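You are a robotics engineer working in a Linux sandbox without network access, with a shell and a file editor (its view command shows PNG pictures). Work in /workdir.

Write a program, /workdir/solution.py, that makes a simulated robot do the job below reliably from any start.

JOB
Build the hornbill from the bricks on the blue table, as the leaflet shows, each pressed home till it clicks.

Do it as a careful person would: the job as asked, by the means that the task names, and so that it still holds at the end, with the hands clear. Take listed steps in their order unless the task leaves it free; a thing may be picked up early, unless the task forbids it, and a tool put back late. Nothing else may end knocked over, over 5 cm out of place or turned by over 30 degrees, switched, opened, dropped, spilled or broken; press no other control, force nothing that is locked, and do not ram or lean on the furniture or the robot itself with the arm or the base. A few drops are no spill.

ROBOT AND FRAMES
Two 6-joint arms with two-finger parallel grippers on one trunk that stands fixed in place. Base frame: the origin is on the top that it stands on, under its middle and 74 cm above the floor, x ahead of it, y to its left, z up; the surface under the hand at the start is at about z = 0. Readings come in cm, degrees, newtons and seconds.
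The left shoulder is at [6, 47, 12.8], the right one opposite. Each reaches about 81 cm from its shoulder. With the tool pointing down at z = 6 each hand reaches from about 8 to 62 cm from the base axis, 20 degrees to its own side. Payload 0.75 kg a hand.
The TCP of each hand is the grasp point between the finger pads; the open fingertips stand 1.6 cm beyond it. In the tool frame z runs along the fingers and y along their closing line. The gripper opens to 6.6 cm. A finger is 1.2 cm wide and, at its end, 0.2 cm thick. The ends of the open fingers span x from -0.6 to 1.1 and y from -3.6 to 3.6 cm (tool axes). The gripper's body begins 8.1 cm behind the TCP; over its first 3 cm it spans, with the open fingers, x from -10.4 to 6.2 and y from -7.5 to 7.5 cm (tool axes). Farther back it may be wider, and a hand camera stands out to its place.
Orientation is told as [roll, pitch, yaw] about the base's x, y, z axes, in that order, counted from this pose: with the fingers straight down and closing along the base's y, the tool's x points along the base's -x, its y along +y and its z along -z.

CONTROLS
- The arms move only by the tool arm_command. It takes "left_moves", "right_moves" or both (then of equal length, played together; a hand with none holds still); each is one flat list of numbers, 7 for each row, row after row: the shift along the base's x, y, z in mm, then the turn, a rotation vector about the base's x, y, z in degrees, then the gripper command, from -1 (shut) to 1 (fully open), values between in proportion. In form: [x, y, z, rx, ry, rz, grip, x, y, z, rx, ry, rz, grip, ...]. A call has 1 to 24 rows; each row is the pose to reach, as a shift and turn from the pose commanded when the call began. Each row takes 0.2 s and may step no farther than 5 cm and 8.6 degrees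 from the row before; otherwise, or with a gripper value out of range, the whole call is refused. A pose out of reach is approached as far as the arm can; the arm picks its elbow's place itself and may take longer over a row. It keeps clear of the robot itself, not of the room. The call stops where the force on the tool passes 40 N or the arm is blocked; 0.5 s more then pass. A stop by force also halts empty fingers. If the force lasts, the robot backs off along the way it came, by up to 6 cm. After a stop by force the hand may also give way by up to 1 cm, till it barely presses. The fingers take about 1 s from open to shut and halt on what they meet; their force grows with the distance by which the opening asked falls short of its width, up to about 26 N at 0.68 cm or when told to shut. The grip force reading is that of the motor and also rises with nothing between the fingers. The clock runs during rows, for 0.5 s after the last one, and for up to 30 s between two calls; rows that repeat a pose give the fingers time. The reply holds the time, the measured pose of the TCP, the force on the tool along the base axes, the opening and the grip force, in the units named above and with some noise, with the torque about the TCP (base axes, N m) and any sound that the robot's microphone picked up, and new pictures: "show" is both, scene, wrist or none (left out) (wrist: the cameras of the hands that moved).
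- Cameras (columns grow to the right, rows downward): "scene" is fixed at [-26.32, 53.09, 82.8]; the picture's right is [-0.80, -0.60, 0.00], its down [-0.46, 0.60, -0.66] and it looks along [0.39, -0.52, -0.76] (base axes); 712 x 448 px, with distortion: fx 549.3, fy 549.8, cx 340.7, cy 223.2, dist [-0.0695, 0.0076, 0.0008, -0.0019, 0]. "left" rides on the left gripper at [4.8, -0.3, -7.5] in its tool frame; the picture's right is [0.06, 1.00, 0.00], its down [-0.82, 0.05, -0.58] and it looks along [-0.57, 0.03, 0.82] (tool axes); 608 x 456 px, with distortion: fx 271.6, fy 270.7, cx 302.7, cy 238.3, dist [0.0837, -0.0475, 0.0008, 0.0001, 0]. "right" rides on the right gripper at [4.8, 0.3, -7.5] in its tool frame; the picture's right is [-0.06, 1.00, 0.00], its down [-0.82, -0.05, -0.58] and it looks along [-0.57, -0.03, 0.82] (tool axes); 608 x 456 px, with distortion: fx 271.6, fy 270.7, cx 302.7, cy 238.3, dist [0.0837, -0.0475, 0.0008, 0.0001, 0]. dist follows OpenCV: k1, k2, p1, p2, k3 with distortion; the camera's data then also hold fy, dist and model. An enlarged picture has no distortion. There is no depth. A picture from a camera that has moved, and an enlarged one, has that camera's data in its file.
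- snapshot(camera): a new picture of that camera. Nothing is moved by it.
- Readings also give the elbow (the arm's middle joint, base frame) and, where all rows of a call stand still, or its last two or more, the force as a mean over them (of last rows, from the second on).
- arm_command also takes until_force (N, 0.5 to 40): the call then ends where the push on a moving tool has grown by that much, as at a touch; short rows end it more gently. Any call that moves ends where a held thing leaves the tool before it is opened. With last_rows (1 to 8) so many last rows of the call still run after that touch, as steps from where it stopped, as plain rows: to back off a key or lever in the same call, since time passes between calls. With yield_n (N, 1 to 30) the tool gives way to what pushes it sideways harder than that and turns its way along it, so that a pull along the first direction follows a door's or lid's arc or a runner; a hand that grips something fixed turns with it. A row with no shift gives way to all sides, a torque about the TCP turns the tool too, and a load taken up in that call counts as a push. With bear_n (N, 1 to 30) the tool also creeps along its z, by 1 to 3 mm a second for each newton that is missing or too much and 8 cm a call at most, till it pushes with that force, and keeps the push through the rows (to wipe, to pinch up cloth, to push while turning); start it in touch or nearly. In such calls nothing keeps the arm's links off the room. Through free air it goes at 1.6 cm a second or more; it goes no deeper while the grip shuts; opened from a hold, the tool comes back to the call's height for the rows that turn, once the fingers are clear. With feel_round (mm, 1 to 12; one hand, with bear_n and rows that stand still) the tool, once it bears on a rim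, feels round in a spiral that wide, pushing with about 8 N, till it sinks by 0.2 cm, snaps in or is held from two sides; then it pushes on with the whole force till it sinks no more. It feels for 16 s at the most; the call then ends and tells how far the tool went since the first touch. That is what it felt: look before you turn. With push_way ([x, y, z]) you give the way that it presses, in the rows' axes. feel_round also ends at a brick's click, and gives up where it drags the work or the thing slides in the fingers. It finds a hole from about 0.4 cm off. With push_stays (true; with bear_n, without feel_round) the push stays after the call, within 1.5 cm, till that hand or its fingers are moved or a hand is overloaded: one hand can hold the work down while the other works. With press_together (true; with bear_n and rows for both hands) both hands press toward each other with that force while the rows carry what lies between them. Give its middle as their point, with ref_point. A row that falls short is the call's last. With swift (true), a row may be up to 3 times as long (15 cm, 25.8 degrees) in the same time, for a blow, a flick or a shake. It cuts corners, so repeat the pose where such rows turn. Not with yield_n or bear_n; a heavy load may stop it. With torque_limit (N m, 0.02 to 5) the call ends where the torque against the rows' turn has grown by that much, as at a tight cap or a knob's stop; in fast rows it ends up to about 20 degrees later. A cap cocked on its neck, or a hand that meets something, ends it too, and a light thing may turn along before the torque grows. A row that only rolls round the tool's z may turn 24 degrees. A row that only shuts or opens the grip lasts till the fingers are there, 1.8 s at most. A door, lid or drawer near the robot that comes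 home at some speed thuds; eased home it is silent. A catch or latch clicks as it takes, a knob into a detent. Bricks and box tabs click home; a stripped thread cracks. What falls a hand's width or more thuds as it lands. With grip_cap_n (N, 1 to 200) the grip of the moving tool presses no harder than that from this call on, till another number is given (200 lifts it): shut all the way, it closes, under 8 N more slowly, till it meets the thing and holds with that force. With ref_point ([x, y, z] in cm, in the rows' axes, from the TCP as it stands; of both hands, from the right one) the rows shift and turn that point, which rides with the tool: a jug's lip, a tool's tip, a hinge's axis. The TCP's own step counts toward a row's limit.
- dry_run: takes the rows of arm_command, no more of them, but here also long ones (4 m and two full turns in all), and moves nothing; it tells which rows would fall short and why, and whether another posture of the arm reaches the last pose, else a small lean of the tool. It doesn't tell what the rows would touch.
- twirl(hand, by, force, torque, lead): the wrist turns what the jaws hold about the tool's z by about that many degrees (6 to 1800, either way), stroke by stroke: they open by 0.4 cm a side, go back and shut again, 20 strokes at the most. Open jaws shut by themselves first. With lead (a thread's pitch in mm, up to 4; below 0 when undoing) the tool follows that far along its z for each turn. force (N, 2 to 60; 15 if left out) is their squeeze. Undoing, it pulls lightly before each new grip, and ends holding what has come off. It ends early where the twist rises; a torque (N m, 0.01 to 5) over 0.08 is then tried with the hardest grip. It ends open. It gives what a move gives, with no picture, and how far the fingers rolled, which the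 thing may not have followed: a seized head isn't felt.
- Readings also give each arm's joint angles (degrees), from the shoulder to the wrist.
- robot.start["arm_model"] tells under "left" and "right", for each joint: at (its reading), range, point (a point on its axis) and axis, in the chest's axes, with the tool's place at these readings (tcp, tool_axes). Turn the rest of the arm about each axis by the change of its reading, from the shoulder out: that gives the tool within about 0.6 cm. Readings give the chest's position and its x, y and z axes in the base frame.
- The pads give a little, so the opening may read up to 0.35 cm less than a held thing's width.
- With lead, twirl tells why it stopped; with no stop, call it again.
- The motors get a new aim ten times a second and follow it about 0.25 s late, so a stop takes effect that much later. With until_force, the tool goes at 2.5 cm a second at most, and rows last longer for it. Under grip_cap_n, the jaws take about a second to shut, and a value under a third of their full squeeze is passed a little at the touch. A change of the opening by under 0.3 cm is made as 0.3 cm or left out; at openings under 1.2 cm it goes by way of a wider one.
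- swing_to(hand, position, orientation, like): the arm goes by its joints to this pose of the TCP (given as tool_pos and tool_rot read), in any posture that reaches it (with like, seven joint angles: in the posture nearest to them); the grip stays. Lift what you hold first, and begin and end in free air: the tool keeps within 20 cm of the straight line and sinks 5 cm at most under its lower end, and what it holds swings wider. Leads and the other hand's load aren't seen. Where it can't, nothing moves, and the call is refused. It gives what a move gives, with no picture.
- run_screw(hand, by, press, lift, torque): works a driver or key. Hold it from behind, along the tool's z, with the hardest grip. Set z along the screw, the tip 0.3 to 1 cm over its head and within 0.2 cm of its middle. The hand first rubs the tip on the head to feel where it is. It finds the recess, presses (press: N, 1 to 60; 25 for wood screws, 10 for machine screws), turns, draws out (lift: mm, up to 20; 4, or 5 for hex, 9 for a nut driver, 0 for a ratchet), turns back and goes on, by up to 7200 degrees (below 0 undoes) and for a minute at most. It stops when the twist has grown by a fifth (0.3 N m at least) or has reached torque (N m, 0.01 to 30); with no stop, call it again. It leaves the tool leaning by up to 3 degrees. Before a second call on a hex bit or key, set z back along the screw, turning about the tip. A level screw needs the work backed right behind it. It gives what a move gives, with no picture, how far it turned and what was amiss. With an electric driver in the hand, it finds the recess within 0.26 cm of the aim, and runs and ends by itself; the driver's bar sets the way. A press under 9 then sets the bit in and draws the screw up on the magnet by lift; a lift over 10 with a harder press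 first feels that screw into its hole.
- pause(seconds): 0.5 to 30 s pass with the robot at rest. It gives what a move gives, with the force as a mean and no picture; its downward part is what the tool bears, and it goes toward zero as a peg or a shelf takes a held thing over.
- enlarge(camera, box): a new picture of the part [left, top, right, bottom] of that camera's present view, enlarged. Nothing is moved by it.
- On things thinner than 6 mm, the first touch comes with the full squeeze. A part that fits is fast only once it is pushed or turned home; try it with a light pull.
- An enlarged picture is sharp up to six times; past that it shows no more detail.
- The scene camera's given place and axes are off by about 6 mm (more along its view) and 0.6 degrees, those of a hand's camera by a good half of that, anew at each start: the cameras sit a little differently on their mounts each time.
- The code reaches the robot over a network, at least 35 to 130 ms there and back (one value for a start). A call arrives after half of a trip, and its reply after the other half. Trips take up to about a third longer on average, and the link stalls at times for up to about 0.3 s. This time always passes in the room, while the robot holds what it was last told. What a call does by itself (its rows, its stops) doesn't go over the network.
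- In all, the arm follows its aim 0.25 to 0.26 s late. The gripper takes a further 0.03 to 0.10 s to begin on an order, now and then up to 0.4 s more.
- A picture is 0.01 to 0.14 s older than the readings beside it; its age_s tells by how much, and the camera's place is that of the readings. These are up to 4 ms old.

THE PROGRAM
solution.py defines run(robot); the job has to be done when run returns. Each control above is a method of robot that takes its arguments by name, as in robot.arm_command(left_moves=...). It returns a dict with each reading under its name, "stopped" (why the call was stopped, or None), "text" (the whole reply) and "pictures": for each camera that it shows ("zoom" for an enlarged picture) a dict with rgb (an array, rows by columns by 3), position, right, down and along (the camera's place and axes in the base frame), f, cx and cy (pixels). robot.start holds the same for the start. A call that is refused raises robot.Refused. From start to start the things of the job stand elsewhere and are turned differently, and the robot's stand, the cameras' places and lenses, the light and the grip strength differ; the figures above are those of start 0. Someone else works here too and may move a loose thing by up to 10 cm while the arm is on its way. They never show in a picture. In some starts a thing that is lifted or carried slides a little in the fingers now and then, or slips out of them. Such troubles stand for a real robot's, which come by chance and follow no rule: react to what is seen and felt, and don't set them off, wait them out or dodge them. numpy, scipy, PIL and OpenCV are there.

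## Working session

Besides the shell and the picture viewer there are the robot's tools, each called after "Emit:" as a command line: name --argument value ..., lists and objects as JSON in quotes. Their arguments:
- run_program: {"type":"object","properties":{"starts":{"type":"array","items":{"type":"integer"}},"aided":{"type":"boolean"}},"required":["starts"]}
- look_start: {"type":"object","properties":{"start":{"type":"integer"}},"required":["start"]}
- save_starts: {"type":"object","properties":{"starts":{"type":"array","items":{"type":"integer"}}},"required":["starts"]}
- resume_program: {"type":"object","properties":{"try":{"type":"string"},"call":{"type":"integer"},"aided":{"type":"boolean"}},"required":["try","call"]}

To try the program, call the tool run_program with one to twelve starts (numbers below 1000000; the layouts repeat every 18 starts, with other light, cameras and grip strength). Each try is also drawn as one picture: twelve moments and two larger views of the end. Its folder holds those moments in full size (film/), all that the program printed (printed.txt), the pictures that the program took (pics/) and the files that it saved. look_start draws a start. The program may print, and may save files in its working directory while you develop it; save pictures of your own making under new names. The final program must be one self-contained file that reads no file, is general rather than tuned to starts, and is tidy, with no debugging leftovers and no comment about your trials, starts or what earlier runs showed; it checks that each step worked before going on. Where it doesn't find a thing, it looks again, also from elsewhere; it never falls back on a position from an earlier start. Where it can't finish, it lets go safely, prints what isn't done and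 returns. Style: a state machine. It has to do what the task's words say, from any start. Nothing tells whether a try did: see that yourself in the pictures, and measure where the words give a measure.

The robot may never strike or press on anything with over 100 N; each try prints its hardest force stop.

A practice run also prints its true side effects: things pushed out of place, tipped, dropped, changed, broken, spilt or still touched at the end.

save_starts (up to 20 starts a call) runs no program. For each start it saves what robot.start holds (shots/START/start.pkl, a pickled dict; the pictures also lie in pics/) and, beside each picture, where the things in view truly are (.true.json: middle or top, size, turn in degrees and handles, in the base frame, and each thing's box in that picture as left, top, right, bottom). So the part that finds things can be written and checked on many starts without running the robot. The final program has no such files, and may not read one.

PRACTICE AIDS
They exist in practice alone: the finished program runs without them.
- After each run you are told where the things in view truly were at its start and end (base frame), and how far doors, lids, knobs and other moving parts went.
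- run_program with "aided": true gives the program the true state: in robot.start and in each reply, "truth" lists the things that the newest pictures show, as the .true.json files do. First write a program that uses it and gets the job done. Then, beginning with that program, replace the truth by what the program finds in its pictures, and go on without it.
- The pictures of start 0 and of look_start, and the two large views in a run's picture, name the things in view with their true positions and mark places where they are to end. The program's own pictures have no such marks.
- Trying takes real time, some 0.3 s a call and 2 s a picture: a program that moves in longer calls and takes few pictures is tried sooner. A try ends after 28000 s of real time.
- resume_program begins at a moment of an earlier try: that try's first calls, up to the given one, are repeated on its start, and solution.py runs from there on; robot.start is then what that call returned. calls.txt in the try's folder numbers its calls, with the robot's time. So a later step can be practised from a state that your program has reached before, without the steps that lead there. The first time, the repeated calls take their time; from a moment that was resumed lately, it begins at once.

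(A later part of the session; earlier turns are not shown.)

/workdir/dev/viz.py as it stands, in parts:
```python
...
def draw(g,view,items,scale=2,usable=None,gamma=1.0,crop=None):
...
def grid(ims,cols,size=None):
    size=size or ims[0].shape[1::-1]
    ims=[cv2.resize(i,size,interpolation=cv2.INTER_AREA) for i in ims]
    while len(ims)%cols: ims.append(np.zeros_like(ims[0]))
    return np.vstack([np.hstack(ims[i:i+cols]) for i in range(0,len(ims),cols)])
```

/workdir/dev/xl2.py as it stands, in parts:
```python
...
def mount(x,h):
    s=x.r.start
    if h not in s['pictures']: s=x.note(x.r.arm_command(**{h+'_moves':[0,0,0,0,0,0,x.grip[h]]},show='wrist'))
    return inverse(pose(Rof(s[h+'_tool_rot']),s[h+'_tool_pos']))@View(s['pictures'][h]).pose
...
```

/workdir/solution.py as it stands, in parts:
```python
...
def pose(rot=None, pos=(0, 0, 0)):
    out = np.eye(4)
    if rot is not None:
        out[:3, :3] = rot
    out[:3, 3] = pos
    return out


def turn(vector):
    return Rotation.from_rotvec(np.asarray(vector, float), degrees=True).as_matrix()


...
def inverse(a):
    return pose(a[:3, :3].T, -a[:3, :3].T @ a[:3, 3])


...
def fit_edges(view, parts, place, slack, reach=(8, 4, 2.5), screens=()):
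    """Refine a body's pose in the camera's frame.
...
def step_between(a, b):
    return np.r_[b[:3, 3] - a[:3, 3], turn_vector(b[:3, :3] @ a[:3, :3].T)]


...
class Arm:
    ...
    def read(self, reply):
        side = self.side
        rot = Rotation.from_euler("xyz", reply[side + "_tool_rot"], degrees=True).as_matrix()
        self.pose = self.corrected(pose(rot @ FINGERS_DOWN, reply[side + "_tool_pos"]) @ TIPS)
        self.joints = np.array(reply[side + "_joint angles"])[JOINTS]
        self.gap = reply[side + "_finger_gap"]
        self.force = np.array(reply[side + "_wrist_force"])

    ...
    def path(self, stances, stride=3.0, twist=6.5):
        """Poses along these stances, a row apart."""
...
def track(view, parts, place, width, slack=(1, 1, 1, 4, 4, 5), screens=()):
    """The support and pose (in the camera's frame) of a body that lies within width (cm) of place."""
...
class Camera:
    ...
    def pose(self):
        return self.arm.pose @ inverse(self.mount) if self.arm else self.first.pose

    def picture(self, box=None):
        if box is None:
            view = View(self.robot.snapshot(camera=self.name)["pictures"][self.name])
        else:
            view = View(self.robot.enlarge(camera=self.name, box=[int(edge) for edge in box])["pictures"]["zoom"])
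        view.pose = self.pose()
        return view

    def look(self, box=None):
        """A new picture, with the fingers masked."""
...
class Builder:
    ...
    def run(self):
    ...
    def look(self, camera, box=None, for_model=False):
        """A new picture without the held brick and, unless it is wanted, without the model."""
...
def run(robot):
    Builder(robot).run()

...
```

```bash
cd /workdir && cat src/d_find.py
```

```text
# ----------------------------------------------------------------------------
# Finding things on the table
# ----------------------------------------------------------------------------

class Kind:
    """A sort of part: its name, colour and shape, and the turns that leave it the same."""

    def __init__(self, name, colour, long, wide=2, height=BRICK_H, sloped=False, grip=0.0):
        self.name, self.colour, self.long, self.sloped = name, colour, long, sloped
        self.grip = grip                   # where along it the fingers hold it
        self.solid = brick_solid(long, wide, height, sloped)
        self.parts = [(self.solid, np.eye(4))]
        self.period = 360 if sloped else 90 if long == wide else 180
        self.hull = np.concatenate([self.solid.corners, self.solid.points[self.solid.kinds == 1][::2]])
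        self.covers = []                   # the hulls of the bricks that are built onto it
        self.radius = norm(self.solid.half)

    def twins(self):
        return [flat_pose(0, 0, yaw) for yaw in range(0, 360, self.period)]


BROWN_2X4 = Kind("brown 2x4 brick", "brown", 4)
WHITE_2X3 = Kind("white 2x3 brick", "white", 3)
WHITE_SLOPE = Kind("white 2x2 slope", "white", 2, sloped=True, grip=-0.15)
BLACK_2X2 = Kind("black 2x2 brick", "black", 2)
BLACK_SLOPE = Kind("black 2x2 slope", "black", 2, sloped=True, grip=-0.15)
YELLOW_SLOPE = Kind("yellow 2x3 slope", "yellow", 3, sloped=True, grip=-1.15)
RED_SLOPE = Kind("red 2x2 slope", "red", 2, sloped=True, grip=-0.15)
BRICKS = [BROWN_2X4, WHITE_2X3, WHITE_SLOPE, BLACK_2X2, BLACK_SLOPE, YELLOW_SLOPE, RED_SLOPE]


class Step:
    """A step of the leaflet: a brick on the plate's middle rows, from a column (0 at the tail) on."""

    def __init__(self, kind, column, layer, yaw=0, beside=False):
        self.kind, self.beside = kind, beside       # beside: its high end comes to lie against a brick
        self.seat = flat_pose((column + kind.long / 2 - 4) * PITCH, 0, yaw, PLATE_H + layer * BRICK_H)


STEPS = [Step(BROWN_2X4, 2, 0), Step(WHITE_SLOPE, 0, 0, 180, beside=True),
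         Step(WHITE_2X3, 3, 1), Step(BLACK_SLOPE, 1, 1, 180, beside=True),
         Step(BLACK_2X2, 4, 2), Step(BLACK_SLOPE, 2, 2, 180, beside=True),
         Step(BLACK_2X2, 3, 3), Step(YELLOW_SLOPE, 5, 3, beside=True),
         Step(RED_SLOPE, 4, 4, 180)]


def model_after(count):
    """The base plate with so many steps built on it."""
    kind = Kind("green base plate", "green", 8, 4, PLATE_H)
    kind.parts += [(step.kind.solid, step.seat) for step in STEPS[:count]]
    kind.covers = [carry(step.seat, step.kind.hull) for step in STEPS[:count]]
    kind.period = 180 if count < 2 else 360
    return kind


MODELS = [model_after(count) for count in range(len(STEPS) + 1)]
LEAFLET = Solid([(-9.65, 0), (9.65, 0), (3.9, 26.5)], 21.0, step=0.5)     # it leans back toward +x


def on_table(view, pixels, height=0.0):
    """Where the rays through these pixels come down to that height."""
    rays = view.rays(pixels) @ view.pose[:3, :3].T
    reach = (height - view.pose[2, 3]) / np.minimum(rays[..., 2:], -1e-3)
    return view.pose[:3, 3] + rays * reach


def project(view, points):
    return view.pixels(carry(inverse(view.pose), points))


def within_work_area(points):
    return (points[..., 0] > -12) & (points[..., 0] < 62) & (np.abs(points[..., 1]) < 56)


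def colour_masks(view):
    """The picture sorted by colour, judged against the table: the bluest bright surface."""
    logs = np.log(cv2.GaussianBlur(view.rgb.astype(np.float32), (0, 0), 0.9) + 8)
    red, green, blue = np.moveaxis(logs, 2, 0)
    tones = np.dstack([logs.mean(2), red - blue, green - (red + blue) / 2])
    grid = np.stack(np.meshgrid(np.arange(0, view.width, 4), np.arange(0, view.height, 4)), -1)
    likely = within_work_area(on_table(view, grid)) & view.valid[::4, ::4]
    samples = tones[::4, ::4][likely if likely.sum() > 200 else view.valid[::4, ::4]]
    samples = samples[samples[:, 0] > np.percentile(samples[:, 0], 90) - 0.55]
    samples = samples[samples[:, 1] < np.percentile(samples[:, 1], 25) + 0.05]
    light, warm, green = np.moveaxis(tones - np.median(samples, 0), 2, 0)
    plain = (light > -0.55) & (np.abs(green) < 0.07)
    masks = {
        "table": plain & (np.abs(warm) < 0.085),
        "white": plain & (warm >= 0.085) & (warm < 0.36),
        "black": (light <= -0.55) & (warm < 0.28) & (np.abs(green) < 0.12),
        "brown": (light < -0.35) & (warm >= 0.28) & (warm < 0.95) & (green > -0.2) & (green < 0.04),
        "red": (warm > 0.55) & (green <= -0.2),
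        "yellow": (warm > 0.6) & (green > 0.07),
        "green": (warm < 0.4) & (green > 0.13),
    }
    return {name: mask & view.valid for name, mask in masks.items()}


class Blob:
    """A patch of one colour that has the size of a part and lies on the table."""

    def __init__(self, colour, mask, point, whole):
        self.colour, self.mask, self.point, self.whole = colour, mask, point, whole


def find_blobs(view, colours):
    masks, blobs = colour_masks(view), []
    scale = view.f[0] / norm(on_table(view, np.array([view.width, view.height]) / 2) - view.pose[:3, 3])
    brush = cv2.getStructuringElement(cv2.MORPH_ELLIPSE, (2 * max(1, int(0.12 * scale)) + 1,) * 2)
    for colour in colours:
        mask = cv2.medianBlur(masks[colour].astype(np.uint8), 3)
        mask = cv2.morphologyEx(cv2.morphologyEx(mask, cv2.MORPH_CLOSE, brush), cv2.MORPH_OPEN, brush)
        joined = mask
        if colour == "green":              # the bricks on the plate cut its green in two
            gap = np.ones((int(5 * scale) + 1,) * 2, np.uint8)
            joined = cv2.morphologyEx(mask, cv2.MORPH_CLOSE, gap, borderValue=0) | mask
        for outline in cv2.findContours(joined, cv2.RETR_EXTERNAL, cv2.CHAIN_APPROX_NONE)[0]:
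            left, top, width, height = cv2.boundingRect(outline)
            point = on_table(view, (left + width / 2, top + height / 2), 1.0)
            per_cm = view.f[0] / norm(point - view.pose[:3, 3])
            area, length = cv2.contourArea(outline) / per_cm ** 2, max(width, height) / per_cm
            least, most, longest = (10, 170, 21) if colour == "green" else (2.5, 55, 12)
            if not (least < area < most and length < longest and within_work_area(point)):
                continue
            shape = cv2.drawContours(np.zeros_like(mask), [outline], -1, 1, -1)
            away = cv2.distanceTransform(1 - shape, cv2.DIST_L2, 3) / per_cm
            ring = (away > 0.5) & (away < 1.3) & view.valid & ~masks["black"]
            if ring.any() and masks["table"][ring].mean() > 0.45:
                whole = view.inside(np.array([(left, top), (left + width, top + height)]), 2).all()
                blobs.append(Blob(colour, (shape & mask if colour == "green" else shape) > 0, point, whole))
    return blobs


def outline_mask(view, hulls, place):
    """The pixels that these convex hulls cover when their body lies at place in the camera's frame."""
    mask = np.zeros((view.height, view.width), np.uint8)
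    for hull in hulls:
        corners = np.rint(view.pixels(carry(place, hull))).clip(-5e3, 5e3).astype(np.int32)
        cv2.fillConvexPoly(mask, cv2.convexHull(corners), 1)
    return mask > 0


def colour_shape(view, kind, place):
    return outline_mask(view, [kind.hull], place) & ~outline_mask(view, kind.covers, place) & view.valid


def overlap(a, b):
    return np.count_nonzero(a & b) / max(np.count_nonzero(a | b), 1)


def middle_of(mask):
    moments = cv2.moments(mask.view(np.uint8), True)
    return np.array([moments["m10"], moments["m01"]]) / max(moments["m00"], 1)


def guesses_for(view, blob, kind):
    """The yaws, as poses in the camera's frame, at which this kind covers the blob best."""
    to_camera, ring = inverse(view.pose), []
    middle, spot = on_table(view, middle_of(blob.mask), 1.0), blob.point
    for yaw in range(0, kind.period, 10):
        for _ in range(2):
            shape = colour_shape(view, kind, to_camera @ flat_pose(*spot[:2], yaw))
            spot = spot + middle - on_table(view, middle_of(shape), 1.0) if shape.any() else blob.point
        place = to_camera @ flat_pose(*spot[:2], yaw)
        ring.append((overlap(blob.mask, colour_shape(view, kind, place)), kind, place))
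    return [guess for k, guess in enumerate(ring) if guess[0] >= max(ring[k - 1][0], ring[(k + 1) % len(ring)][0])]


def identify(view, blob, kinds):
    """How well a blob is explained, by which kind, and at what pose in the camera's frame."""
    guesses = sorted((guess for kind in kinds for guess in guesses_for(view, blob, kind)), key=lambda g: -g[0])
    results = []
    for _, kind, place in guesses[:7]:
        reach = np.geomspace(max(3.0, 0.35 * view.f[0] / place[2, 3]), 2.0, 6)
        place, support = fit_edges(view, kind.parts, place, (1.5, 1.5, 1.5, 3, 3, 10), reach)
        results.append((support.mean() * overlap(blob.mask, colour_shape(view, kind, place)) ** 0.5, kind, place))
    return max(results, key=lambda result: result[0])


def track(view, parts, place, width, slack=(1, 1, 1, 4, 4, 5), screens=()):
    """The support and pose (in the camera's frame) of a body that lies within width (cm) of place."""
    reach, results = (12, 8, 6, 4, 2.5, 2), []
    slid = slide_search(view, parts, place, width * view.f[0] / place[2, 3], screens, count=3)
    for start in [place] + [start for _, start in slid]:
        found, support = fit_edges(view, parts, start, slack, reach, screens)
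        results.append((support.mean() - 0.04 * norm(found[:3, 3] - place[:3, 3]), support.mean(), found))
    return max(results, key=lambda result: result[0])[1:]


def find_leaflet(view):
    """The leaflet's pose: a printed white face that rises from a straight edge on the table."""
    masks = colour_masks(view)
    table, paper = masks["table"].astype(np.float32), masks["white"].astype(np.float32)
    ink = cv2.dilate(masks["green"].astype(np.uint8), np.ones((5, 5))).astype(np.float32)
    foot, top = LEAFLET.corners[0] * (1, 0, 1), LEAFLET.corners[-1] * (1, 0, 1)

    def face(across, up):
        return np.array([foot + (top - foot) * u + (0, a, 0) for a in across for u in up])

    row = np.linspace(-19.5, 19.5, 14)
    tests = [(paper - table, face(row, (0.03, 0.09)), 1.0),
             (paper - table, face((-20.2, 20.2), np.linspace(0.05, 0.95, 10)), 1.0),
             (table - paper, face(row, (0,)) - (1.0, 0, 0), 1.0),
             (table - paper, face((-22, 22), np.linspace(0.0, 0.3, 5)), 0.5),
             (ink, face(row[1:-1], np.linspace(0.08, 0.8, 9)), 4.0)]
    best = np.array([20.0, 0.0, 0.0])
    for spans, strides, blur in (((60, 45, 180), (3, 3, 12), 4.0), ((5, 5, 12), (1, 1, 3), 1.5),
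                                 ((1.2, 1.2, 3), (0.4, 0.4, 1), 0.8)):
        lines = [middle + np.arange(-span, span + 0.01, stride) for middle, span, stride in zip(best, spans, strides)]
        spots = np.array([(x, y, 0) for x in lines[0] for y in lines[1]])
        scores = np.zeros((len(lines[2]), len(spots)))
        for image, points, weight in tests:
            image = cv2.GaussianBlur(image, (0, 0), blur)
            for k, yaw in enumerate(lines[2]):
                pixels = project(view, spots[:, None] + points @ turn([0, 0, yaw]).T)
                scores[k] += weight * (view.lookup(image, pixels) * view.inside(pixels)).mean(1)
        facing = np.array([(spots - view.pose[:3, 3]) @ turn([0, 0, yaw])[:, 0] > 0 for yaw in lines[2]])
        k, n = np.unravel_index(np.argmax(np.where(facing, scores, -9)), scores.shape)
        best = np.array([*spots[n, :2], lines[2][k]])
    place = fit_edges(view, [(LEAFLET, np.eye(4))], inverse(view.pose) @ flat_pose(*best),
                      (1.5, 2.5, 0.01, 0.01, 0.01, 3), (6, 4, 3, 2))[0]
    return scores[k, n], view.pose @ place


class FingerEdges:
    """The edges of the two fingers in the grip's frame, in the form of a solid that hides nothing."""

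    LINES = np.array([[(0.53, 0, 0), (-0.53, 0, 0)], [(-0.53, 0, 0), (-2.49, 0.57, -5.42)],
                      [(0.53, 0.02, 0), (1.15, 2.64, -4.42)]])
    OUTLINE = np.array([(-0.53, -0.08, 0), (0.61, -0.08, 0), (1.06, 1.9, -3.2), (1.0, 14, -3.3),
                        (-4, 14, -7.5), (-3.3, 0.62, -7.5)])

    def __init__(self, gap):
        points, tangents = [], []
        for side in (-1, 1):
            for (a, b), count in zip((self.LINES + (0, gap / 2, 0)) * (1, side, 1), (14, 30, 30)):
                points.append(a + np.outer(np.linspace(0.08, 0.9, count), b - a))
                tangents.append(np.tile(unit(b - a), (count, 1)))
        self.points, self.tangents = np.concatenate(points), np.concatenate(tangents)
        self.kinds = np.zeros(len(self.points), int)

    def hides(self, points, eye, grow):
        return np.zeros(len(points), bool)


class Camera:
    """The scene camera, or the camera on an arm's hand."""

    FINGERS_BOX, WORK_BOX = (152, 100, 456, 328), (152, 20, 456, 248)

    def __init__(self, robot, name, arm=None):
        self.robot, self.name, self.arm = robot, name, arm
        self.first = View(robot.start["pictures"][name])
        self.bend = robot.start["pictures"][name].get("dist", [0.0])[0]
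        self.mount = inverse(self.first.pose) @ arm.pose if arm else None     # the grip in its frame

    def pose(self):
        return self.arm.pose @ inverse(self.mount) if self.arm else self.first.pose

    def picture(self, box=None):
        if box is None:
            view = View(self.robot.snapshot(camera=self.name)["pictures"][self.name])
        else:
            view = View(self.robot.enlarge(camera=self.name, box=[int(edge) for edge in box])["pictures"]["zoom"])
        view.pose = self.pose()
        return view

    def look(self, box=None):
        """A new picture, with the fingers masked."""
        view = self.picture(box)
        if self.arm:
            fingers = np.zeros(view.valid.shape, np.uint8)
            for side in (-1, 1):
                outline = (FingerEdges.OUTLINE + (0, self.arm.gap / 2, 0)) * (1, side, 1)
                cv2.fillPoly(fingers, [np.rint(view.pixels(carry(self.mount, outline))).astype(np.int32)], 1)
            view.valid &= fingers == 0
        return view

    def box_round(self, point, radius):
        """The part of the picture that shows this point with so many centimetres round it."""
        seen, size = carry(inverse(self.pose()), point), np.array([self.first.width, self.first.height])
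        flat = seen[:2] / max(seen[2], 1.0)
        middle = flat * (1 + self.bend * min(flat @ flat, 1.0)) * self.first.f + self.first.c
        half = size / 2 * np.clip(2 * radius * self.first.f[1] / max(seen[2], 1.0) / size[1], 1 / 6.5, 0.99)
        middle = np.clip(middle, half, size - half)
        return (*(middle - half), *(middle + half))

    def calibrate(self):
        """Find the fingertips in the picture, which tells how the camera sits on the hand."""
        view, parts, results = self.picture(self.FINGERS_BOX), [(FingerEdges(self.arm.gap), np.eye(4))], []
        for depth in (0, -0.5, 0.5, -1, 1):
            for _, start in slide_search(view, parts, self.mount @ pose(pos=(0, 0, depth)), 50, count=2):
                results.append(fit_edges(view, parts, start, (0.5, 0.5, 0.7, 0.2, 0.2, 0.2), (12, 8, 5, 3, 2)))
        mount, support = max(results, key=lambda result: result[1].mean())
        note("cal", self.name, support.mean(), (inverse(self.mount) @ mount)[:3, 3])  # dev
        if support.mean() > 0.75:
            self.mount = mount
        return support.mean() > 0.75
```

```bash
cd /workdir && cat src/e_plan.py dev/head.py dev/viz.py build.sh; head -70 runs/017_start0/log.txt | grep -v '>>'; ls runs/017_start0 runs/017_start0/pics | head -80
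```

```text
# ----------------------------------------------------------------------------
# What stands where, and what room the hands have
# ----------------------------------------------------------------------------

GRIP_HEIGHT = 0.75        # of the fingertips over a brick's foot
CARRY_HEIGHT = 5.5        # of the fingertips over the table
LOOK_BACK, AIM_BACK = 8.0, 3.4            # the hand's distances from a brick for its first and second look
HOVER = 4.0               # of a brick over its seat
DETOUR = 4.0              # the strain that is worth putting a brick down to take it anew


class Thing:
    """A part on the table. seen_by is the arm that measured it from near by, if one has."""

    def __init__(self, kind, place, seen_by=None):
        self.kind, self.place, self.seen_by = kind, place, seen_by

    def distance_to(self, point):
        return norm(carry(self.place, self.kind.solid.middle)[:2] - point[:2])


class Post:
    """An upright cylinder, for the parts of the robot that stand on the table."""

    def __init__(self, radius, top):
        self.radius, self.top = radius, top

    def distance(self, points):
        return np.maximum(np.hypot(points[..., 0], points[..., 1]) - self.radius, points[..., 2] - self.top)


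def lattice(xs, ys, heights):
    return np.array([(x, y, -height) for x in xs for y in ys for height in heights], float)


def hand_points(gap):
    """Points all over the hand, in the grip's frame."""
    fingers = [lattice(np.linspace(-0.53 - 0.36 * h, 0.53 + 0.14 * h, 3), gap / 2 + np.array([0, 0.2 + 0.55 * h]), [h])
               for h in (0, 0.8, 1.6, 2.4, 3.4, 4.4)]
    fingers.append(lattice((-3.0, -0.7, 1.6), gap / 2 + np.array([0.6, 2.2, 3.8]), (5.5, 7, 8.5)))
    fingers = np.concatenate(fingers)
    return np.concatenate([fingers, fingers * (1, -1, 1),
                           lattice((3.5, 6.0), (-1.5, 1.5), (7.8, 11)),                     # camera
                           lattice((-4, -0.5, 3), np.linspace(-7.6, 7.6, 7), (9.7, 13)),    # rail
                           lattice((-11, -7.5), (-3, 3), (11, 15, 19)),                     # bracket
                           lattice((-4, 4), (-4, 4), (16, 20, 25))])                        # wrist


def opening_for(kind, grip_on_brick):
    """The gap between the fingers with which they go down round a brick."""
    return min(FULL_GAP, np.ptp(kind.solid.corners @ grip_on_brick[:3, 1]) + 2.0)


def backed(grip, distance):
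    return grip @ pose(pos=(0, 0, -distance))


def grips_on(kind):
    """The ways to take a brick, as (awkwardness, pose of the grip in the brick's frame)."""
    for yaw in (0, 180) if kind.long > 3 else (0, 90, 180, 270):
        endwise = yaw % 180 == 90 and kind.period != 90
        spot = (0, 0, 0.3 if kind.sloped else GRIP_HEIGHT) if endwise else (kind.grip, 0, GRIP_HEIGHT)
        for pitch in (0, -15, 15, -28, 28):
            for roll in (0,) if endwise else (0, -14, 14):
                rot = turn([0, 0, yaw]) @ FINGERS_DOWN @ turn([0, pitch, 0]) @ turn([roll, 0, 0])
                awkward = 0.04 * abs(pitch) + 0.15 * abs(roll) + endwise * (4.0 if kind.sloped else 1.0)
                yield awkward, pose(rot, spot + 0.15 * UP * bool(roll))


def holds_for(step, hold):
    """A held brick's poses in the grip's frame, one for each way round that it can go onto its seat."""
    for twin in step.kind.twins():
        grip = inverse(hold @ twin)
        along, height = grip[0, 3] - step.kind.grip, grip[2, 3]
        least, most = (-0.3, 0.4 if step.kind.long == 3 else 0.55) if step.beside else (-0.6, 0.6)
        square = abs(grip[1, 1]) > 0.99 and angle_between(grip[:3, 2], -UP) < 10
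        if square and least < along < most and 0.35 < height < 1.3:
            yield hold @ twin


class Table:
    """What is known of the things on the table."""

    def __init__(self, arms):
        self.arms = arms
        self.bricks, self.model, self.leaflet = [], None, None
        self.built = 0
        self.posts = [(Post(4.5, 13), np.eye(4), 0.0), (Post(2.5, 99), np.eye(4), 0.0)]
        self.posts += [(Post(radius, top), flat_pose(*arm.shoulder[:2], 0), 0.0)
                       for arm in arms for radius, top in ((8.3, 13), (10.0, 0.5))]

    def obstacles(self, without=None, built=None):
        """Each as (shape, pose, margin). built below zero leaves the model out."""
        built = self.built if built is None else built
        found = self.posts + [(brick.kind.solid, brick.place, 0.25) for brick in self.bricks if brick is not without]
        if self.leaflet is not None:
            found.append((LEAFLET, self.leaflet, 1.0))
        if self.model and built >= 0:
            found += [(solid, self.model.place @ seat, 0.4) for solid, seat in MODELS[built].parts]
        return found

    @staticmethod
    def room(grips, points, obstacles):
        """For each pose of the grip, the least room that these points of the hand have."""
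        spots = points @ grips[:, :3, :3].transpose(0, 2, 1) + grips[:, None, :3, 3]
        room = np.full(len(grips), 9.0)
        for shape, place, margin in obstacles:
            near = np.linalg.norm(grips[:, :2, 3] - place[:2, 3], axis=1) < (45 if shape is LEAFLET else 28)
            if near.any():
                room[near] = np.minimum(room[near], shape.distance(carry(inverse(place), spots[near])).min(1) - margin)
        return room

    def strain(self, arm, grips, gap, obstacles):
        """How tight these poses are for the arm: 0 if they are easy, infinite if it can't take them."""
        grips = np.array(grips)
        spare, wrist = arm.spare_reach(grips), abs(arm.stance(grips[0])[3])
        if spare < 0 or wrist > WRIST_LIMIT:
            return np.inf
        room = self.room(grips, hand_points(gap), obstacles).min()
        if room < -1.0:
            return np.inf
        return 0.6 * max(0, 2 - room) + 5 * max(0, 0.2 - room) + 0.15 * max(0, 5 - spare) + 0.04 * max(0, wrist - 145)

    def seating(self, arm, step, hold):
        """The strain of putting a held brick onto its seat, and the hold that does it best."""
        options = [(np.inf, None)]
        for twin in holds_for(step, hold):
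            grip = self.model.place @ step.seat @ inverse(twin)
            grips = [raised(grip, height) for height in (0, 2, HOVER)]
            options.append((self.strain(arm, grips, 4.4, self.obstacles(built=-1)), twin))
        return min(options, key=lambda option: option[0])

    def easiest_seating(self, step):
        """The least strain with which a step can be done at all, and the arm for it."""
        holds = [inverse(on_brick) for awkward, on_brick in grips_on(step.kind) if not awkward]
        return min(((self.seating(arm, step, hold)[0], arm) for arm in self.arms for hold in holds), key=lambda o: o[0])

    def pickings(self, brick, step=None, built=None, plain=False):
        """The ways to pick a brick up, as (cost, arm, grip); dearer if it can't go on to the step's seat."""
        obstacles, options = self.obstacles(brick, built), []
        least = self.easiest_seating(step)[0] if step else 0
        for arm in self.arms:
            if brick.distance_to(arm.shoulder) > 70:
                continue
            for awkward, on_brick in grips_on(brick.kind):
                if plain and awkward > 0:
                    continue
                grip = brick.place @ on_brick
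                grips = [backed(grip, distance) for distance in (0, 2, 4, 6, LOOK_BACK)]
                cost = awkward + self.strain(arm, grips, opening_for(brick.kind, on_brick), obstacles)
                if step and cost < np.inf:
                    cost += min(DETOUR, self.seating(arm, step, inverse(on_brick))[0] - least)
                if cost < np.inf:
                    options.append((cost, arm, grip))
        return sorted(options, key=lambda option: option[0])

    def resting_place(self, arm, kind, hold, taboo):
        """Where this arm can put a held brick down so that it can be taken from there to its seat."""
        step = next(step for step in STEPS[self.built:] if step.kind is kind)
        taker = self.easiest_seating(step)[1]
        spots = np.array([(x, y, 0) for x in np.arange(8, 52, 1.5) for y in np.arange(-42, 42.1, 1.5)])

        def beyond(point, distance):
            return np.linalg.norm(spots[:, :2] - point[:2], axis=1) - distance

        limits = [np.full(len(spots), 3.0), beyond(np.zeros(2), 14), beyond(self.model.place[:, 3], 11.5)]
        limits += [beyond(brick.place[:, 3], 0.5 + kind.radius + brick.kind.radius) for brick in self.bricks]
        limits += [beyond(point, 4) for point in taboo]
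        limits += [-beyond(other.shoulder, 57) for other in (arm, taker)]
        limits += [beyond(other.shoulder, 21) for other in self.arms]
        if self.leaflet is not None:
            limits.append(LEAFLET.distance(carry(inverse(self.leaflet), spots)) - 7)
        merit = np.min(limits, 0) - 0.02 * beyond(arm.pose[:, 3], 0) - 0.02 * beyond(self.model.place[:, 3], 0)
        obstacles, options = self.obstacles(), [(np.inf, None)]
        for _ in range(8):
            spot = spots[np.argmax(merit)]
            merit[beyond(spot, 2.5) < 0] = -np.inf
            for yaw in range(0, 360, 20):
                brick = Thing(kind, flat_pose(*spot[:2], yaw))
                grip = brick.place @ inverse(hold)
                cost = self.strain(arm, [backed(grip, distance) for distance in (0, 2, 4, 6)],
                                   opening_for(kind, inverse(hold)), obstacles)
                cost += 0.002 * abs(arm.stance(grip)[3] - arm.stance(arm.pose)[3])
                cost += 3 * max(0, 0.5 - self.room(brick.place[None], kind.solid.points[::3], obstacles)[0])
                if cost < options[0][0]:
                    onward = self.pickings(brick, step, max(self.built, STEPS.index(step, self.built)), plain=True)
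                    options.append((cost + onward[0][0] if onward else np.inf, brick.place))
                    options.sort(key=lambda option: option[0])
            if options[0][0] < 1.5:
                break
        note("spot cost", options[0][0])  # dev
        return options[0][1]

    def way(self, arm, goal, load=()):
        """Stances by which the arm gets to the goal with room to spare, with these points as its load."""
        a, b = arm.stance(arm.pose), arm.stance(goal)
        points, obstacles = np.concatenate([hand_points(arm.opening), np.reshape(load, (-1, 3))]), self.obstacles()

        def moved(stance, height, least=0, most=99):
            return np.r_[stance[0], np.clip(stance[1], least, most), max(stance[2], height), stance[3:]]

        ways = [[]] if norm(goal[:3, 3] - arm.pose[:3, 3]) < 12 else []
        for height, radius in sorted(((h, r) for h in (CARRY_HEIGHT, 9, 13, 18, 24, 30) for r in (99, 44, 36, 28, 21)),
                                     key=lambda hr: 1.5 * hr[0] + max(0, a[1] - hr[1]) + max(0, b[1] - hr[1])):
            ways.append([moved(a, min(height, 13)), moved(a, height, 21, radius),
                         moved(b, height, 21, radius), moved(b, min(height, 13))])
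        tight = []
        for via in ways:
            grips = np.array([arm.pose] + arm.path([a, *via, b], 1.5, 10))
            if arm.spare_reach(grips[1:]) < min(0, arm.spare_reach(grips[[0, -1]])) - 0.1:
                continue
            room, wanted = self.room(grips, points, obstacles), np.full(len(grips), 1.8)
            for end in (0, -1):
                wanted = np.minimum(wanted, room[end] + 0.3 * np.linalg.norm(grips[:, :3, 3] - grips[end, :3, 3], axis=1))
            lack, checks = (wanted - room).max(), grips[::-(len(grips) // 20 + 1)][::-1]
            if lack < 0.2 and arm.can_take(checks):
                return via
            if lack >= 0.2 and room.min() > min(0, room[0], room[-1]) - 0.5:
                tight.append((lack, via, checks))
        for _, via, checks in sorted(tight, key=lambda option: option[0])[:6]:
            if arm.can_take(checks):
                return via
        raise Halted("there is no clear way")

# ---- dev only
import pickle as _pk, traceback as _tb, time as _time
_LOG=[]; _CALLS=[]; _T0=_time.time()
def note(*a):
    def f(x):
        if isinstance(x,np.ndarray): return '['+' '.join(f'{v:.2f}' for v in x.ravel())+']'
        if isinstance(x,(float,np.floating)): return f'{x:.2f}'
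        return str(x)
    _LOG.append(f'{len(_CALLS):4d} '+' '.join(f(x) for x in a))
class _Rec:
    def __init__(s,r): s.r=r; s.start=r.start; s.Refused=r.Refused
    def __getattr__(s,n):
        def call(**k):
            rep=getattr(s.r,n)(**k); c=dict(rep); c['pictures']={p:{a:b for a,b in d.items() if a!='rgb'} for p,d in rep.get('pictures',{}).items()}
            _CALLS.append((n,k,c))
            if n=='arm_command':
                e=[l for l in rep['text'].split('\n') if not l.startswith(('left_','right_','chest','time','stops so','heard: click'))]
                if e: note('   >>',e)
            return rep
        return call
_run=run
def run(robot):
    try: _run(_Rec(robot))
    except Exception: _LOG.append(_tb.format_exc()); print(_tb.format_exc()[-600:])
    finally:
        open('log.txt','w').write('\n'.join(_LOG)+'\n'); _pk.dump((robot.start,_CALLS),open('calls.pkl','wb'))
        print('real',round(_time.time()-_T0),'cpu',round(_time.process_time()),'strokes',sum('MISS' in l for l in _LOG),'halts',sum('HALT' in l for l in _LOG))
import glob,pickle,time,sys,json
def load_src(g, names=None):
    for f in sorted(glob.glob('/workdir/src/*.py')):
        if names is None or f.split('/')[-1][0] in names: exec(compile(open(f).read(),f,'exec'),g)
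import numpy as np, cv2
np.set_printoptions(precision=2, suppress=True, linewidth=170)
def draw(g,view,items,scale=2,usable=None,gamma=1.0,crop=None):
    im=view.rgb[:,:,::-1]
    if gamma!=1: im=(255*(im/255.)**gamma).astype(np.uint8)
    im=cv2.resize(im,None,fx=scale,fy=scale,interpolation=cv2.INTER_CUBIC)
    for it in items:
        parts,place=it[:2]; screens=it[2] if len(it)>2 else ()
        p,t,k=g['visible_edges'](view,parts,place,screens)
        if not len(p): continue
        sup=g['edge_support'](view,place,p,t)
        for (u,v),s in zip(view.pixels(g['carry'](place,p)),sup):
            cv2.circle(im,(int(((u+.5)*scale-.5)*16),int(((v+.5)*scale-.5)*16)),int(8*scale),(0,255,255) if s>.5 else (255,0,255),-1,cv2.LINE_AA,4)
    if crop: im=im[crop[1]*scale:crop[3]*scale,crop[0]*scale:crop[2]*scale]
    return im
def grid(ims,cols,size=None):
    size=size or ims[0].shape[1::-1]
    ims=[cv2.resize(i,size,interpolation=cv2.INTER_AREA) for i in ims]
    while len(ims)%cols: ims.append(np.zeros_like(ims[0]))
    return np.vstack([np.hstack(ims[i:i+cols]) for i in range(0,len(ims),cols)])
#!/bin/bash
# ./build.sh [final]
cd /workdir
if [ "$1" = final ]; then cat src/*.py | grep -v '# dev$' > solution.py; else cat src/*.py dev/head.py > solution.py; fi
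python -c "import ast;ast.parse(open('solution.py').read())"; wc -l solution.py
   0 state prepare left 0
   4 cal left 1.00 [0.33 0.09 -0.53]
   5 cal right 0.99 [-0.29 0.17 0.32]
   6 leaflet 3.71 [59.21 -5.80] 0.92
   6 state survey right 0
   8 seen scene green base plate 0.78 [30.36 -2.66 1.12] 35.52 0.72
   9 seen scene brown 2x4 brick 0.77 [41.04 -31.51 0.85] 159.70 1.12
  10 seen scene white 2x2 slope 0.07 [2.56 -1.05 -0.35] -83.26 0.84
  11 seen scene white 2x3 brick 0.86 [14.21 -10.17 0.90] 32.86 1.08
  12 seen scene black 2x2 brick 0.96 [3.62 27.20 0.39] 4.11 1.02
  13 seen scene black 2x2 slope 0.91 [11.10 8.89 0.56] -12.76 1.26
  14 seen scene black 2x2 brick 0.88 [24.82 -26.81 0.70] 52.54 0.99
  15 seen scene yellow 2x3 slope 0.87 [30.16 13.11 0.58] -33.97 1.09
  16 seen scene red 2x2 slope 0.90 [19.18 0.57 0.62] -64.73 1.42
  20 seen scene white 2x2 slope 0.07 [2.48 -0.55 0.40] -82.46 2.15
  24 seen right white 2x2 slope 0.82 [1.82 -11.13 -0.64] -37.20 1.59
  25 seen right black 2x2 slope 0.13 [3.41 -2.74 -0.54] -5.86 0.86
  29 seen scene white 2x3 brick 0.07 [2.26 0.20 0.93] 43.58 2.61
  31 seen right white 2x2 slope 0.12 [23.78 32.84 0.30] -5.45 1.70
  32 seen right black 2x2 slope 0.82 [20.84 30.31 -1.52] 0.68 1.83
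  33 state choose right 0
  34 plan brown 2x4 brick right 0.50 [22.27 38.62 0.75 137.43 0.00 0.00]  
  34 state approach right 0
  37 seen right brown 2x4 brick 0.84 [38.47 -30.50 -0.12] 159.93 1.04
  37 learn brown 2x4 brick [-3.20 2.02 0.23] lean [0.67 -0.79 0.00] 0.12
  37 state choose right 0
  38 plan brown 2x4 brick right 0.00 [27.11 36.56 0.75 132.82 0.00 0.00]  
  38 state grasp right 0
  41   sight 0.85 [0.07 -0.04 0.03 -0.29 0.24 0.13]
  41 learn brown 2x4 brick [0.09 -0.02 0.13] lean [0.83 -1.13 0.00] 0.08
  41   off [-0.11 0.14 -3.74]
  43   sight 0.88 [-0.05 0.01 0.05 0.13 -0.08 0.06]
  43 learn brown 2x4 brick [-0.05 0.01 0.06] lean [0.75 -1.00 0.00] 0.03
  43   off [-0.04 0.11 0.17]
  44   gap 3.09
  46   hold 0.87 [0.02 0.10 0.05 0.08 -0.02 -0.47] [0.03 0.01 0.49]
  46 state deliver right 0
  46 state view_model right 0
  51 seen right green base plate 0.70 [28.82 -2.30 -0.15] 35.77 0.21
  51 learn green base plate [-2.28 1.15 0.25] lean [0.73 -1.20 0.00] 0.18
  51 state deliver right 0
  51 state fit_on right 0
  54   hold 0.84 [-0.01 -0.01 0.21 0.12 -0.14 0.10] [0.02 0.01 0.70]
  54   sight 0.83 [0.14 -0.02 -0.05 -0.39 -0.00 0.05]
  54   MISS [-1.60 3.78 38.08] [1.17 -0.96 -0.05] F [1.40 1.80 1.80]
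  54 learn green base plate [-0.00 0.04 0.00] lean [0.91 -1.56 0.00] 0.23
  56   hold 0.82 [0.00 0.01 0.01 -0.20 0.14 -0.03] [0.02 0.01 0.71]
  56   sight 0.85 [-0.00 -0.05 0.02 0.11 -0.06 0.08]
  56   MISS [-0.18 -1.64 7.43] [-0.11 0.18 -0.30] F [1.60 1.00 2.10]
  58   hold 0.82 [-0.00 -0.00 -0.01 0.03 -0.08 -0.00] [0.02 0.01 0.70]
  58   sight 0.85 [0.05 0.02 -0.01 0.05 0.13 0.13]
  58   MISS [0.20 -0.02 3.34] [-0.16 -0.29 -0.03] F [1.80 0.70 4.90]
  58 state press right 0
  59   push 10 [0.60 2.30 11.00] 0.29 
runs/017_start0:
calls.pkl
calls.txt
film
film.png
log.txt
pics
printed.txt
solution.py

runs/017_start0/pics:
000_left.json
000_left.png
000_right.json
000_right.png
000_scene.json
000_scene.png
005_zoom.json
005_zoom.png
006_zoom.json
006_zoom.png
007_scene.json
007_scene.png
008_scene.json
008_scene.png
009_zoom.json
009_zoom.png
010_zoom.json
010_zoom.png
011_zoom.json
011_zoom.png
012_zoom.json
012_zoom.png
013_zoom.json
013_zoom.png
014_zoom.json
014_zoom.png
015_zoom.json
015_zoom.png
016_zoom.json
016_zoom.png
017_zoom.json
017_zoom.png
021_scene.json
021_scene.png
022_zoom.json
022_zoom.png
023_right.json
023_right.png
024_zoom.json
024_zoom.png
025_zoom.json
025_zoom.png
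026_zoom.json
026_zoom.png
027_zoom.json
027_zoom.png
030_scene.json
030_scene.png
031_zoom.json
031_zoom.png
032_right.json
032_right.png
033_zoom.json
033_zoom.png
034_zoom.json
034_zoom.png
035_zoom.json
035_zoom.png
040_zoom.json
040_zoom.png
044_zoom.json
044_zoom.png
046_zoom.json
046_zoom.png
050_zoom.json
050_zoom.png
055_zoom.json
055_zoom.png
056_zoom.json
```

```bash
cd /workdir && ls runs/017_start0/pics/*.png | tail -14; tail -32 runs/017_start0/calls.txt | cut -c1-200; cat > dev/mont.py <<'E'
import sys,glob,cv2,numpy as np
# mont.py out cols width files...
out,cols,w=sys.argv[1],int(sys.argv[2]),int(sys.argv[3])
ims=[]
for f in sys.argv[4:]:
    im=cv2.imread(f); im=cv2.resize(im,(w,w*3//4),interpolation=cv2.INTER_AREA)
    cv2.putText(im,f.split('/')[-1][:-4],(4,14),0,0.45,(0,0,255),1,cv2.LINE_AA); ims.append(im)
while len(ims)%cols: ims.append(np.zeros_like(ims[0]))
cv2.imwrite(out,np.vstack([np.hstack(ims[i:i+cols]) for i in range(0,len(ims),cols)]))
E
python dev/mont.py v/a.png 2 608 $(ls runs/017_start0/pics/*.png | tail -4)
```

```text
runs/017_start0/pics/075_zoom.png
runs/017_start0/pics/080_zoom.png
runs/017_start0/pics/084_zoom.png
runs/017_start0/pics/086_zoom.png
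runs/017_start0/pics/090_zoom.png
runs/017_start0/pics/097_zoom.png
runs/017_start0/pics/099_zoom.png
runs/017_start0/pics/102_zoom.png
runs/017_start0/pics/104_zoom.png
runs/017_start0/pics/107_zoom.png
runs/017_start0/pics/109_zoom.png
runs/017_start0/pics/112_zoom.png
runs/017_start0/pics/115_zoom.png
runs/017_start0/pics/119_zoom.png
76 74.7 s arm_command
77 74.9 s enlarge
78 76.4 s arm_command
79 77.9 s arm_command
80 78.0 s enlarge
81 78.3 s dry_run
82 83.2 s arm_command
83 88.1 s arm_command
84 90.3 s arm_command
85 90.5 s enlarge
86 93.2 s arm_command
87 93.3 s enlarge
88 96.6 s arm_command
89 96.7 s enlarge
90 100.3 s arm_command
91 100.5 s enlarge
92 104.1 s arm_command
93 104.3 s enlarge
94 108.0 s arm_command
95 108.1 s enlarge
96 111.8 s arm_command
97 111.9 s enlarge
98 113.5 s arm_command
99 114.6 s arm_command
100 114.8 s enlarge
101 117.2 s arm_command
102 118.7 s arm_command
103 118.9 s enlarge
104 119.2 s dry_run
105 124.2 s arm_command
106 129.0 s arm_command
107 130.3 s arm_command
```

View /workdir/v/a.png

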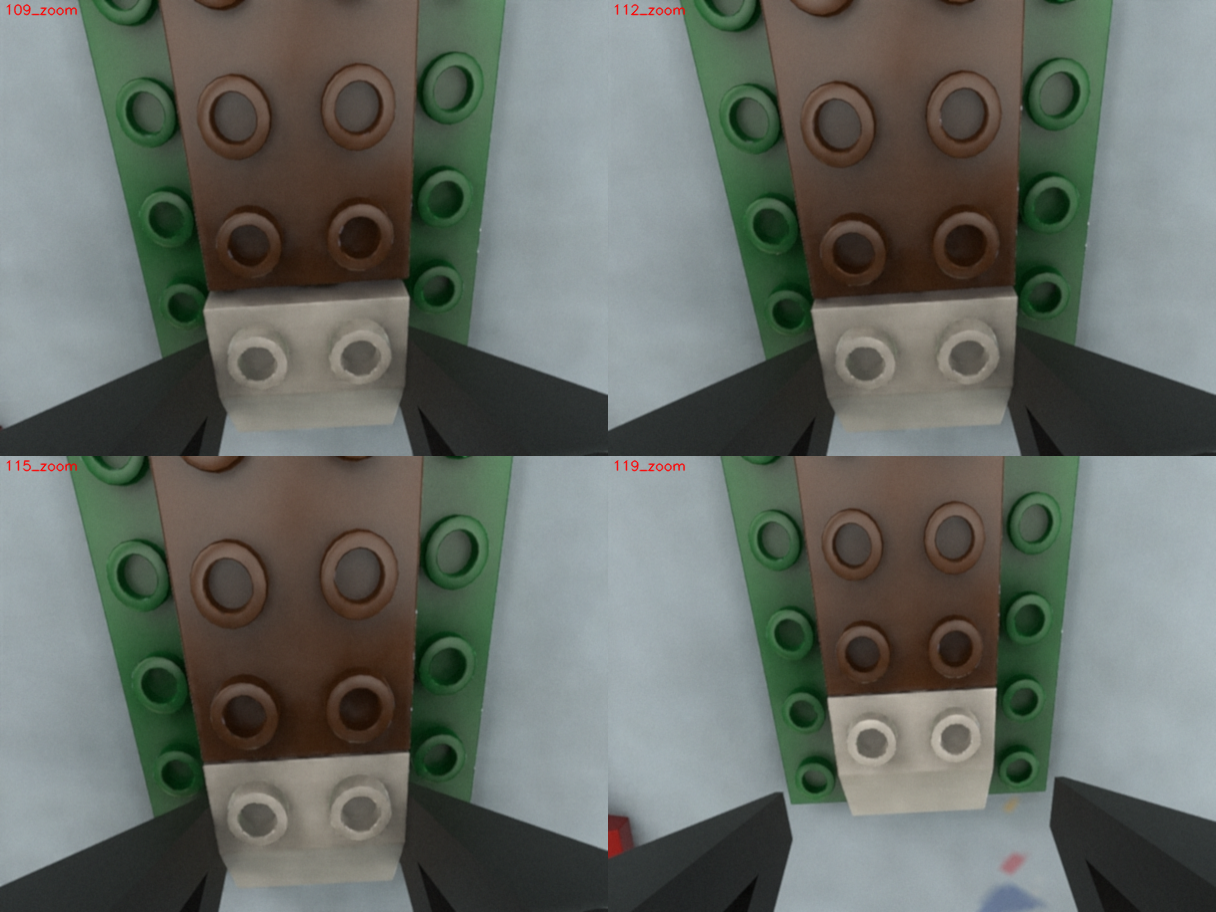

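```bash
cd /workdir && cat > dev/replay.py <<'E'
"""replay(run, upto): run that try's own solution.py on its recorded replies; returns (globals, builder, last view pictures)"""
import glob,pickle,sys,os,cv2,numpy as np
np.set_printoptions(precision=2, suppress=True, linewidth=170)
class Stop(BaseException): pass
def rundir(r): return glob.glob(f'/workdir/runs/{int(r):03d}_*')[0]
def load(r):
    d=rundir(r); start,calls=pickle.load(open(d+'/calls.pkl','rb'))
    files=[f for f in sorted(glob.glob(d+'/pics/*.png'),key=lambda f:int(os.path.basename(f).split('_')[0])) if not os.path.basename(f).startswith('000')]
    k=0; pic={}
    for n,(name,kw,rep) in enumerate(calls,1):
        for p in rep['pictures']: pic[n]=files[k]; k+=1
    return start,calls,pic
class Fake:
    class Refused(Exception): pass
    def __init__(s,r,upto):
        s.start,s.calls,s.pic=load(r); s.n=0; s.upto=upto
    def __getattr__(s,name):
        def call(**k):
            if s.n>=s.upto or s.n>=len(s.calls): raise Stop
            nm,kw,rep=s.calls[s.n]; s.n+=1
            assert nm==name,(s.n,nm,name)
            for p in rep['pictures']: rep['pictures'][p]['rgb']=cv2.imread(s.pic[s.n])[:,:,::-1].copy()
            return rep
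        return call
def replay(r,upto,src=None,talk=False):
    """stops just before call upto+1 ... with the picture of call upto+1 given by picture(r,upto+1)"""
    g={}; code=open(src or rundir(r)+'/solution.py').read().split('# ---- dev only')[0]
    exec(compile(code,'sol','exec'),g); fk=Fake(r,upto)
    g['note']=(lambda *a: print(fk.n,*[np.round(x,2) if isinstance(x,(np.ndarray,float)) else x for x in a])) if talk else (lambda *a:None)
    b=g['Builder'](fk)
    try: b.run()
    except Stop: pass
    fk.upto=10**9
    return g,b,fk
if __name__=='__main__':   # pictures of calls: replay.py run out cols width call call ...
    _,_,pic=load(sys.argv[1]); ims=[]; cols,w=int(sys.argv[3]),int(sys.argv[4])
    ns=[]
    for a in sys.argv[5:]:
        if '-' in a: lo,hi=map(int,a.split('-')); ns+=[n for n in pic if lo<=n<=hi]
        else: ns.append(int(a))
    for n in ns:
        im=cv2.imread(pic[n]); im=cv2.resize(im,(w,w*3//4),interpolation=cv2.INTER_AREA); cv2.putText(im,str(n),(4,16),0,0.55,(0,0,255),1,cv2.LINE_AA); ims.append(im)
    while len(ims)%cols: ims.append(np.zeros_like(ims[0]))
    cv2.imwrite(sys.argv[2],np.vstack([np.hstack(ims[i:i+cols]) for i in range(0,len(ims),cols)]))
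E
cat > /tmp/t.py <<'E'
import sys; sys.path.insert(0,'dev')
from replay import *; from viz import *
import time; t=time.time()
g,b,fk=replay(17,99); print(time.time()-t)
globals().update({k:v for k,v in g.items() if not k.startswith('__')})
cam=b.eyes[b.arm]; view=cam.look(cam.WORK_BOX); ims=[]
for pitch in (0,-15,15,-30,30):
    guess=cam.mount@pose(turn([0,pitch,0]))@b.hold
    s,p=track(view,b.brick.kind.parts,guess,0.7,(0.6,0.6,0.6,6,6,6))
    print(pitch,s,step_between(b.hold,inverse(cam.mount)@p))
    ims.append(draw(g,view,[(b.brick.kind.parts,p)],2,crop=(170,270,440,456)))
p,s=fit_edges(view,b.brick.kind.parts,cam.mount@b.hold,(0.3,0.3,0.3,3,3,3),(4,2.5,2)); print(s.mean(),step_between(b.hold,inverse(cam.mount)@p))
ims.append(draw(g,view,[(b.brick.kind.parts,p)],2,crop=(170,270,440,456)))
cv2.imwrite('v/a.png',grid(ims,3,(432,298)))
E
python /tmp/t.py
```

```text
11.154167175292969
0 0.6153903374342161 [-0.01  0.    0.02 -0.11 -0.09 -0.02]
-15 0.6190360947680998 [ -0.63  -0.03  -0.61   1.24 -21.3    0.15]
15 0.44948458254404 [ 0.87  0.14  0.21 -2.9  20.69 -1.56]
-30 0.5105804624527809 [  0.44  -0.01  -0.83   0.12 -33.48   0.05]
30 0.3021684735155248 [ 1.03  0.15  0.32 -3.56 31.88 -2.72]
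0.6153160194642115 [-0.01  0.    0.02 -0.11 -0.09 -0.01]
```

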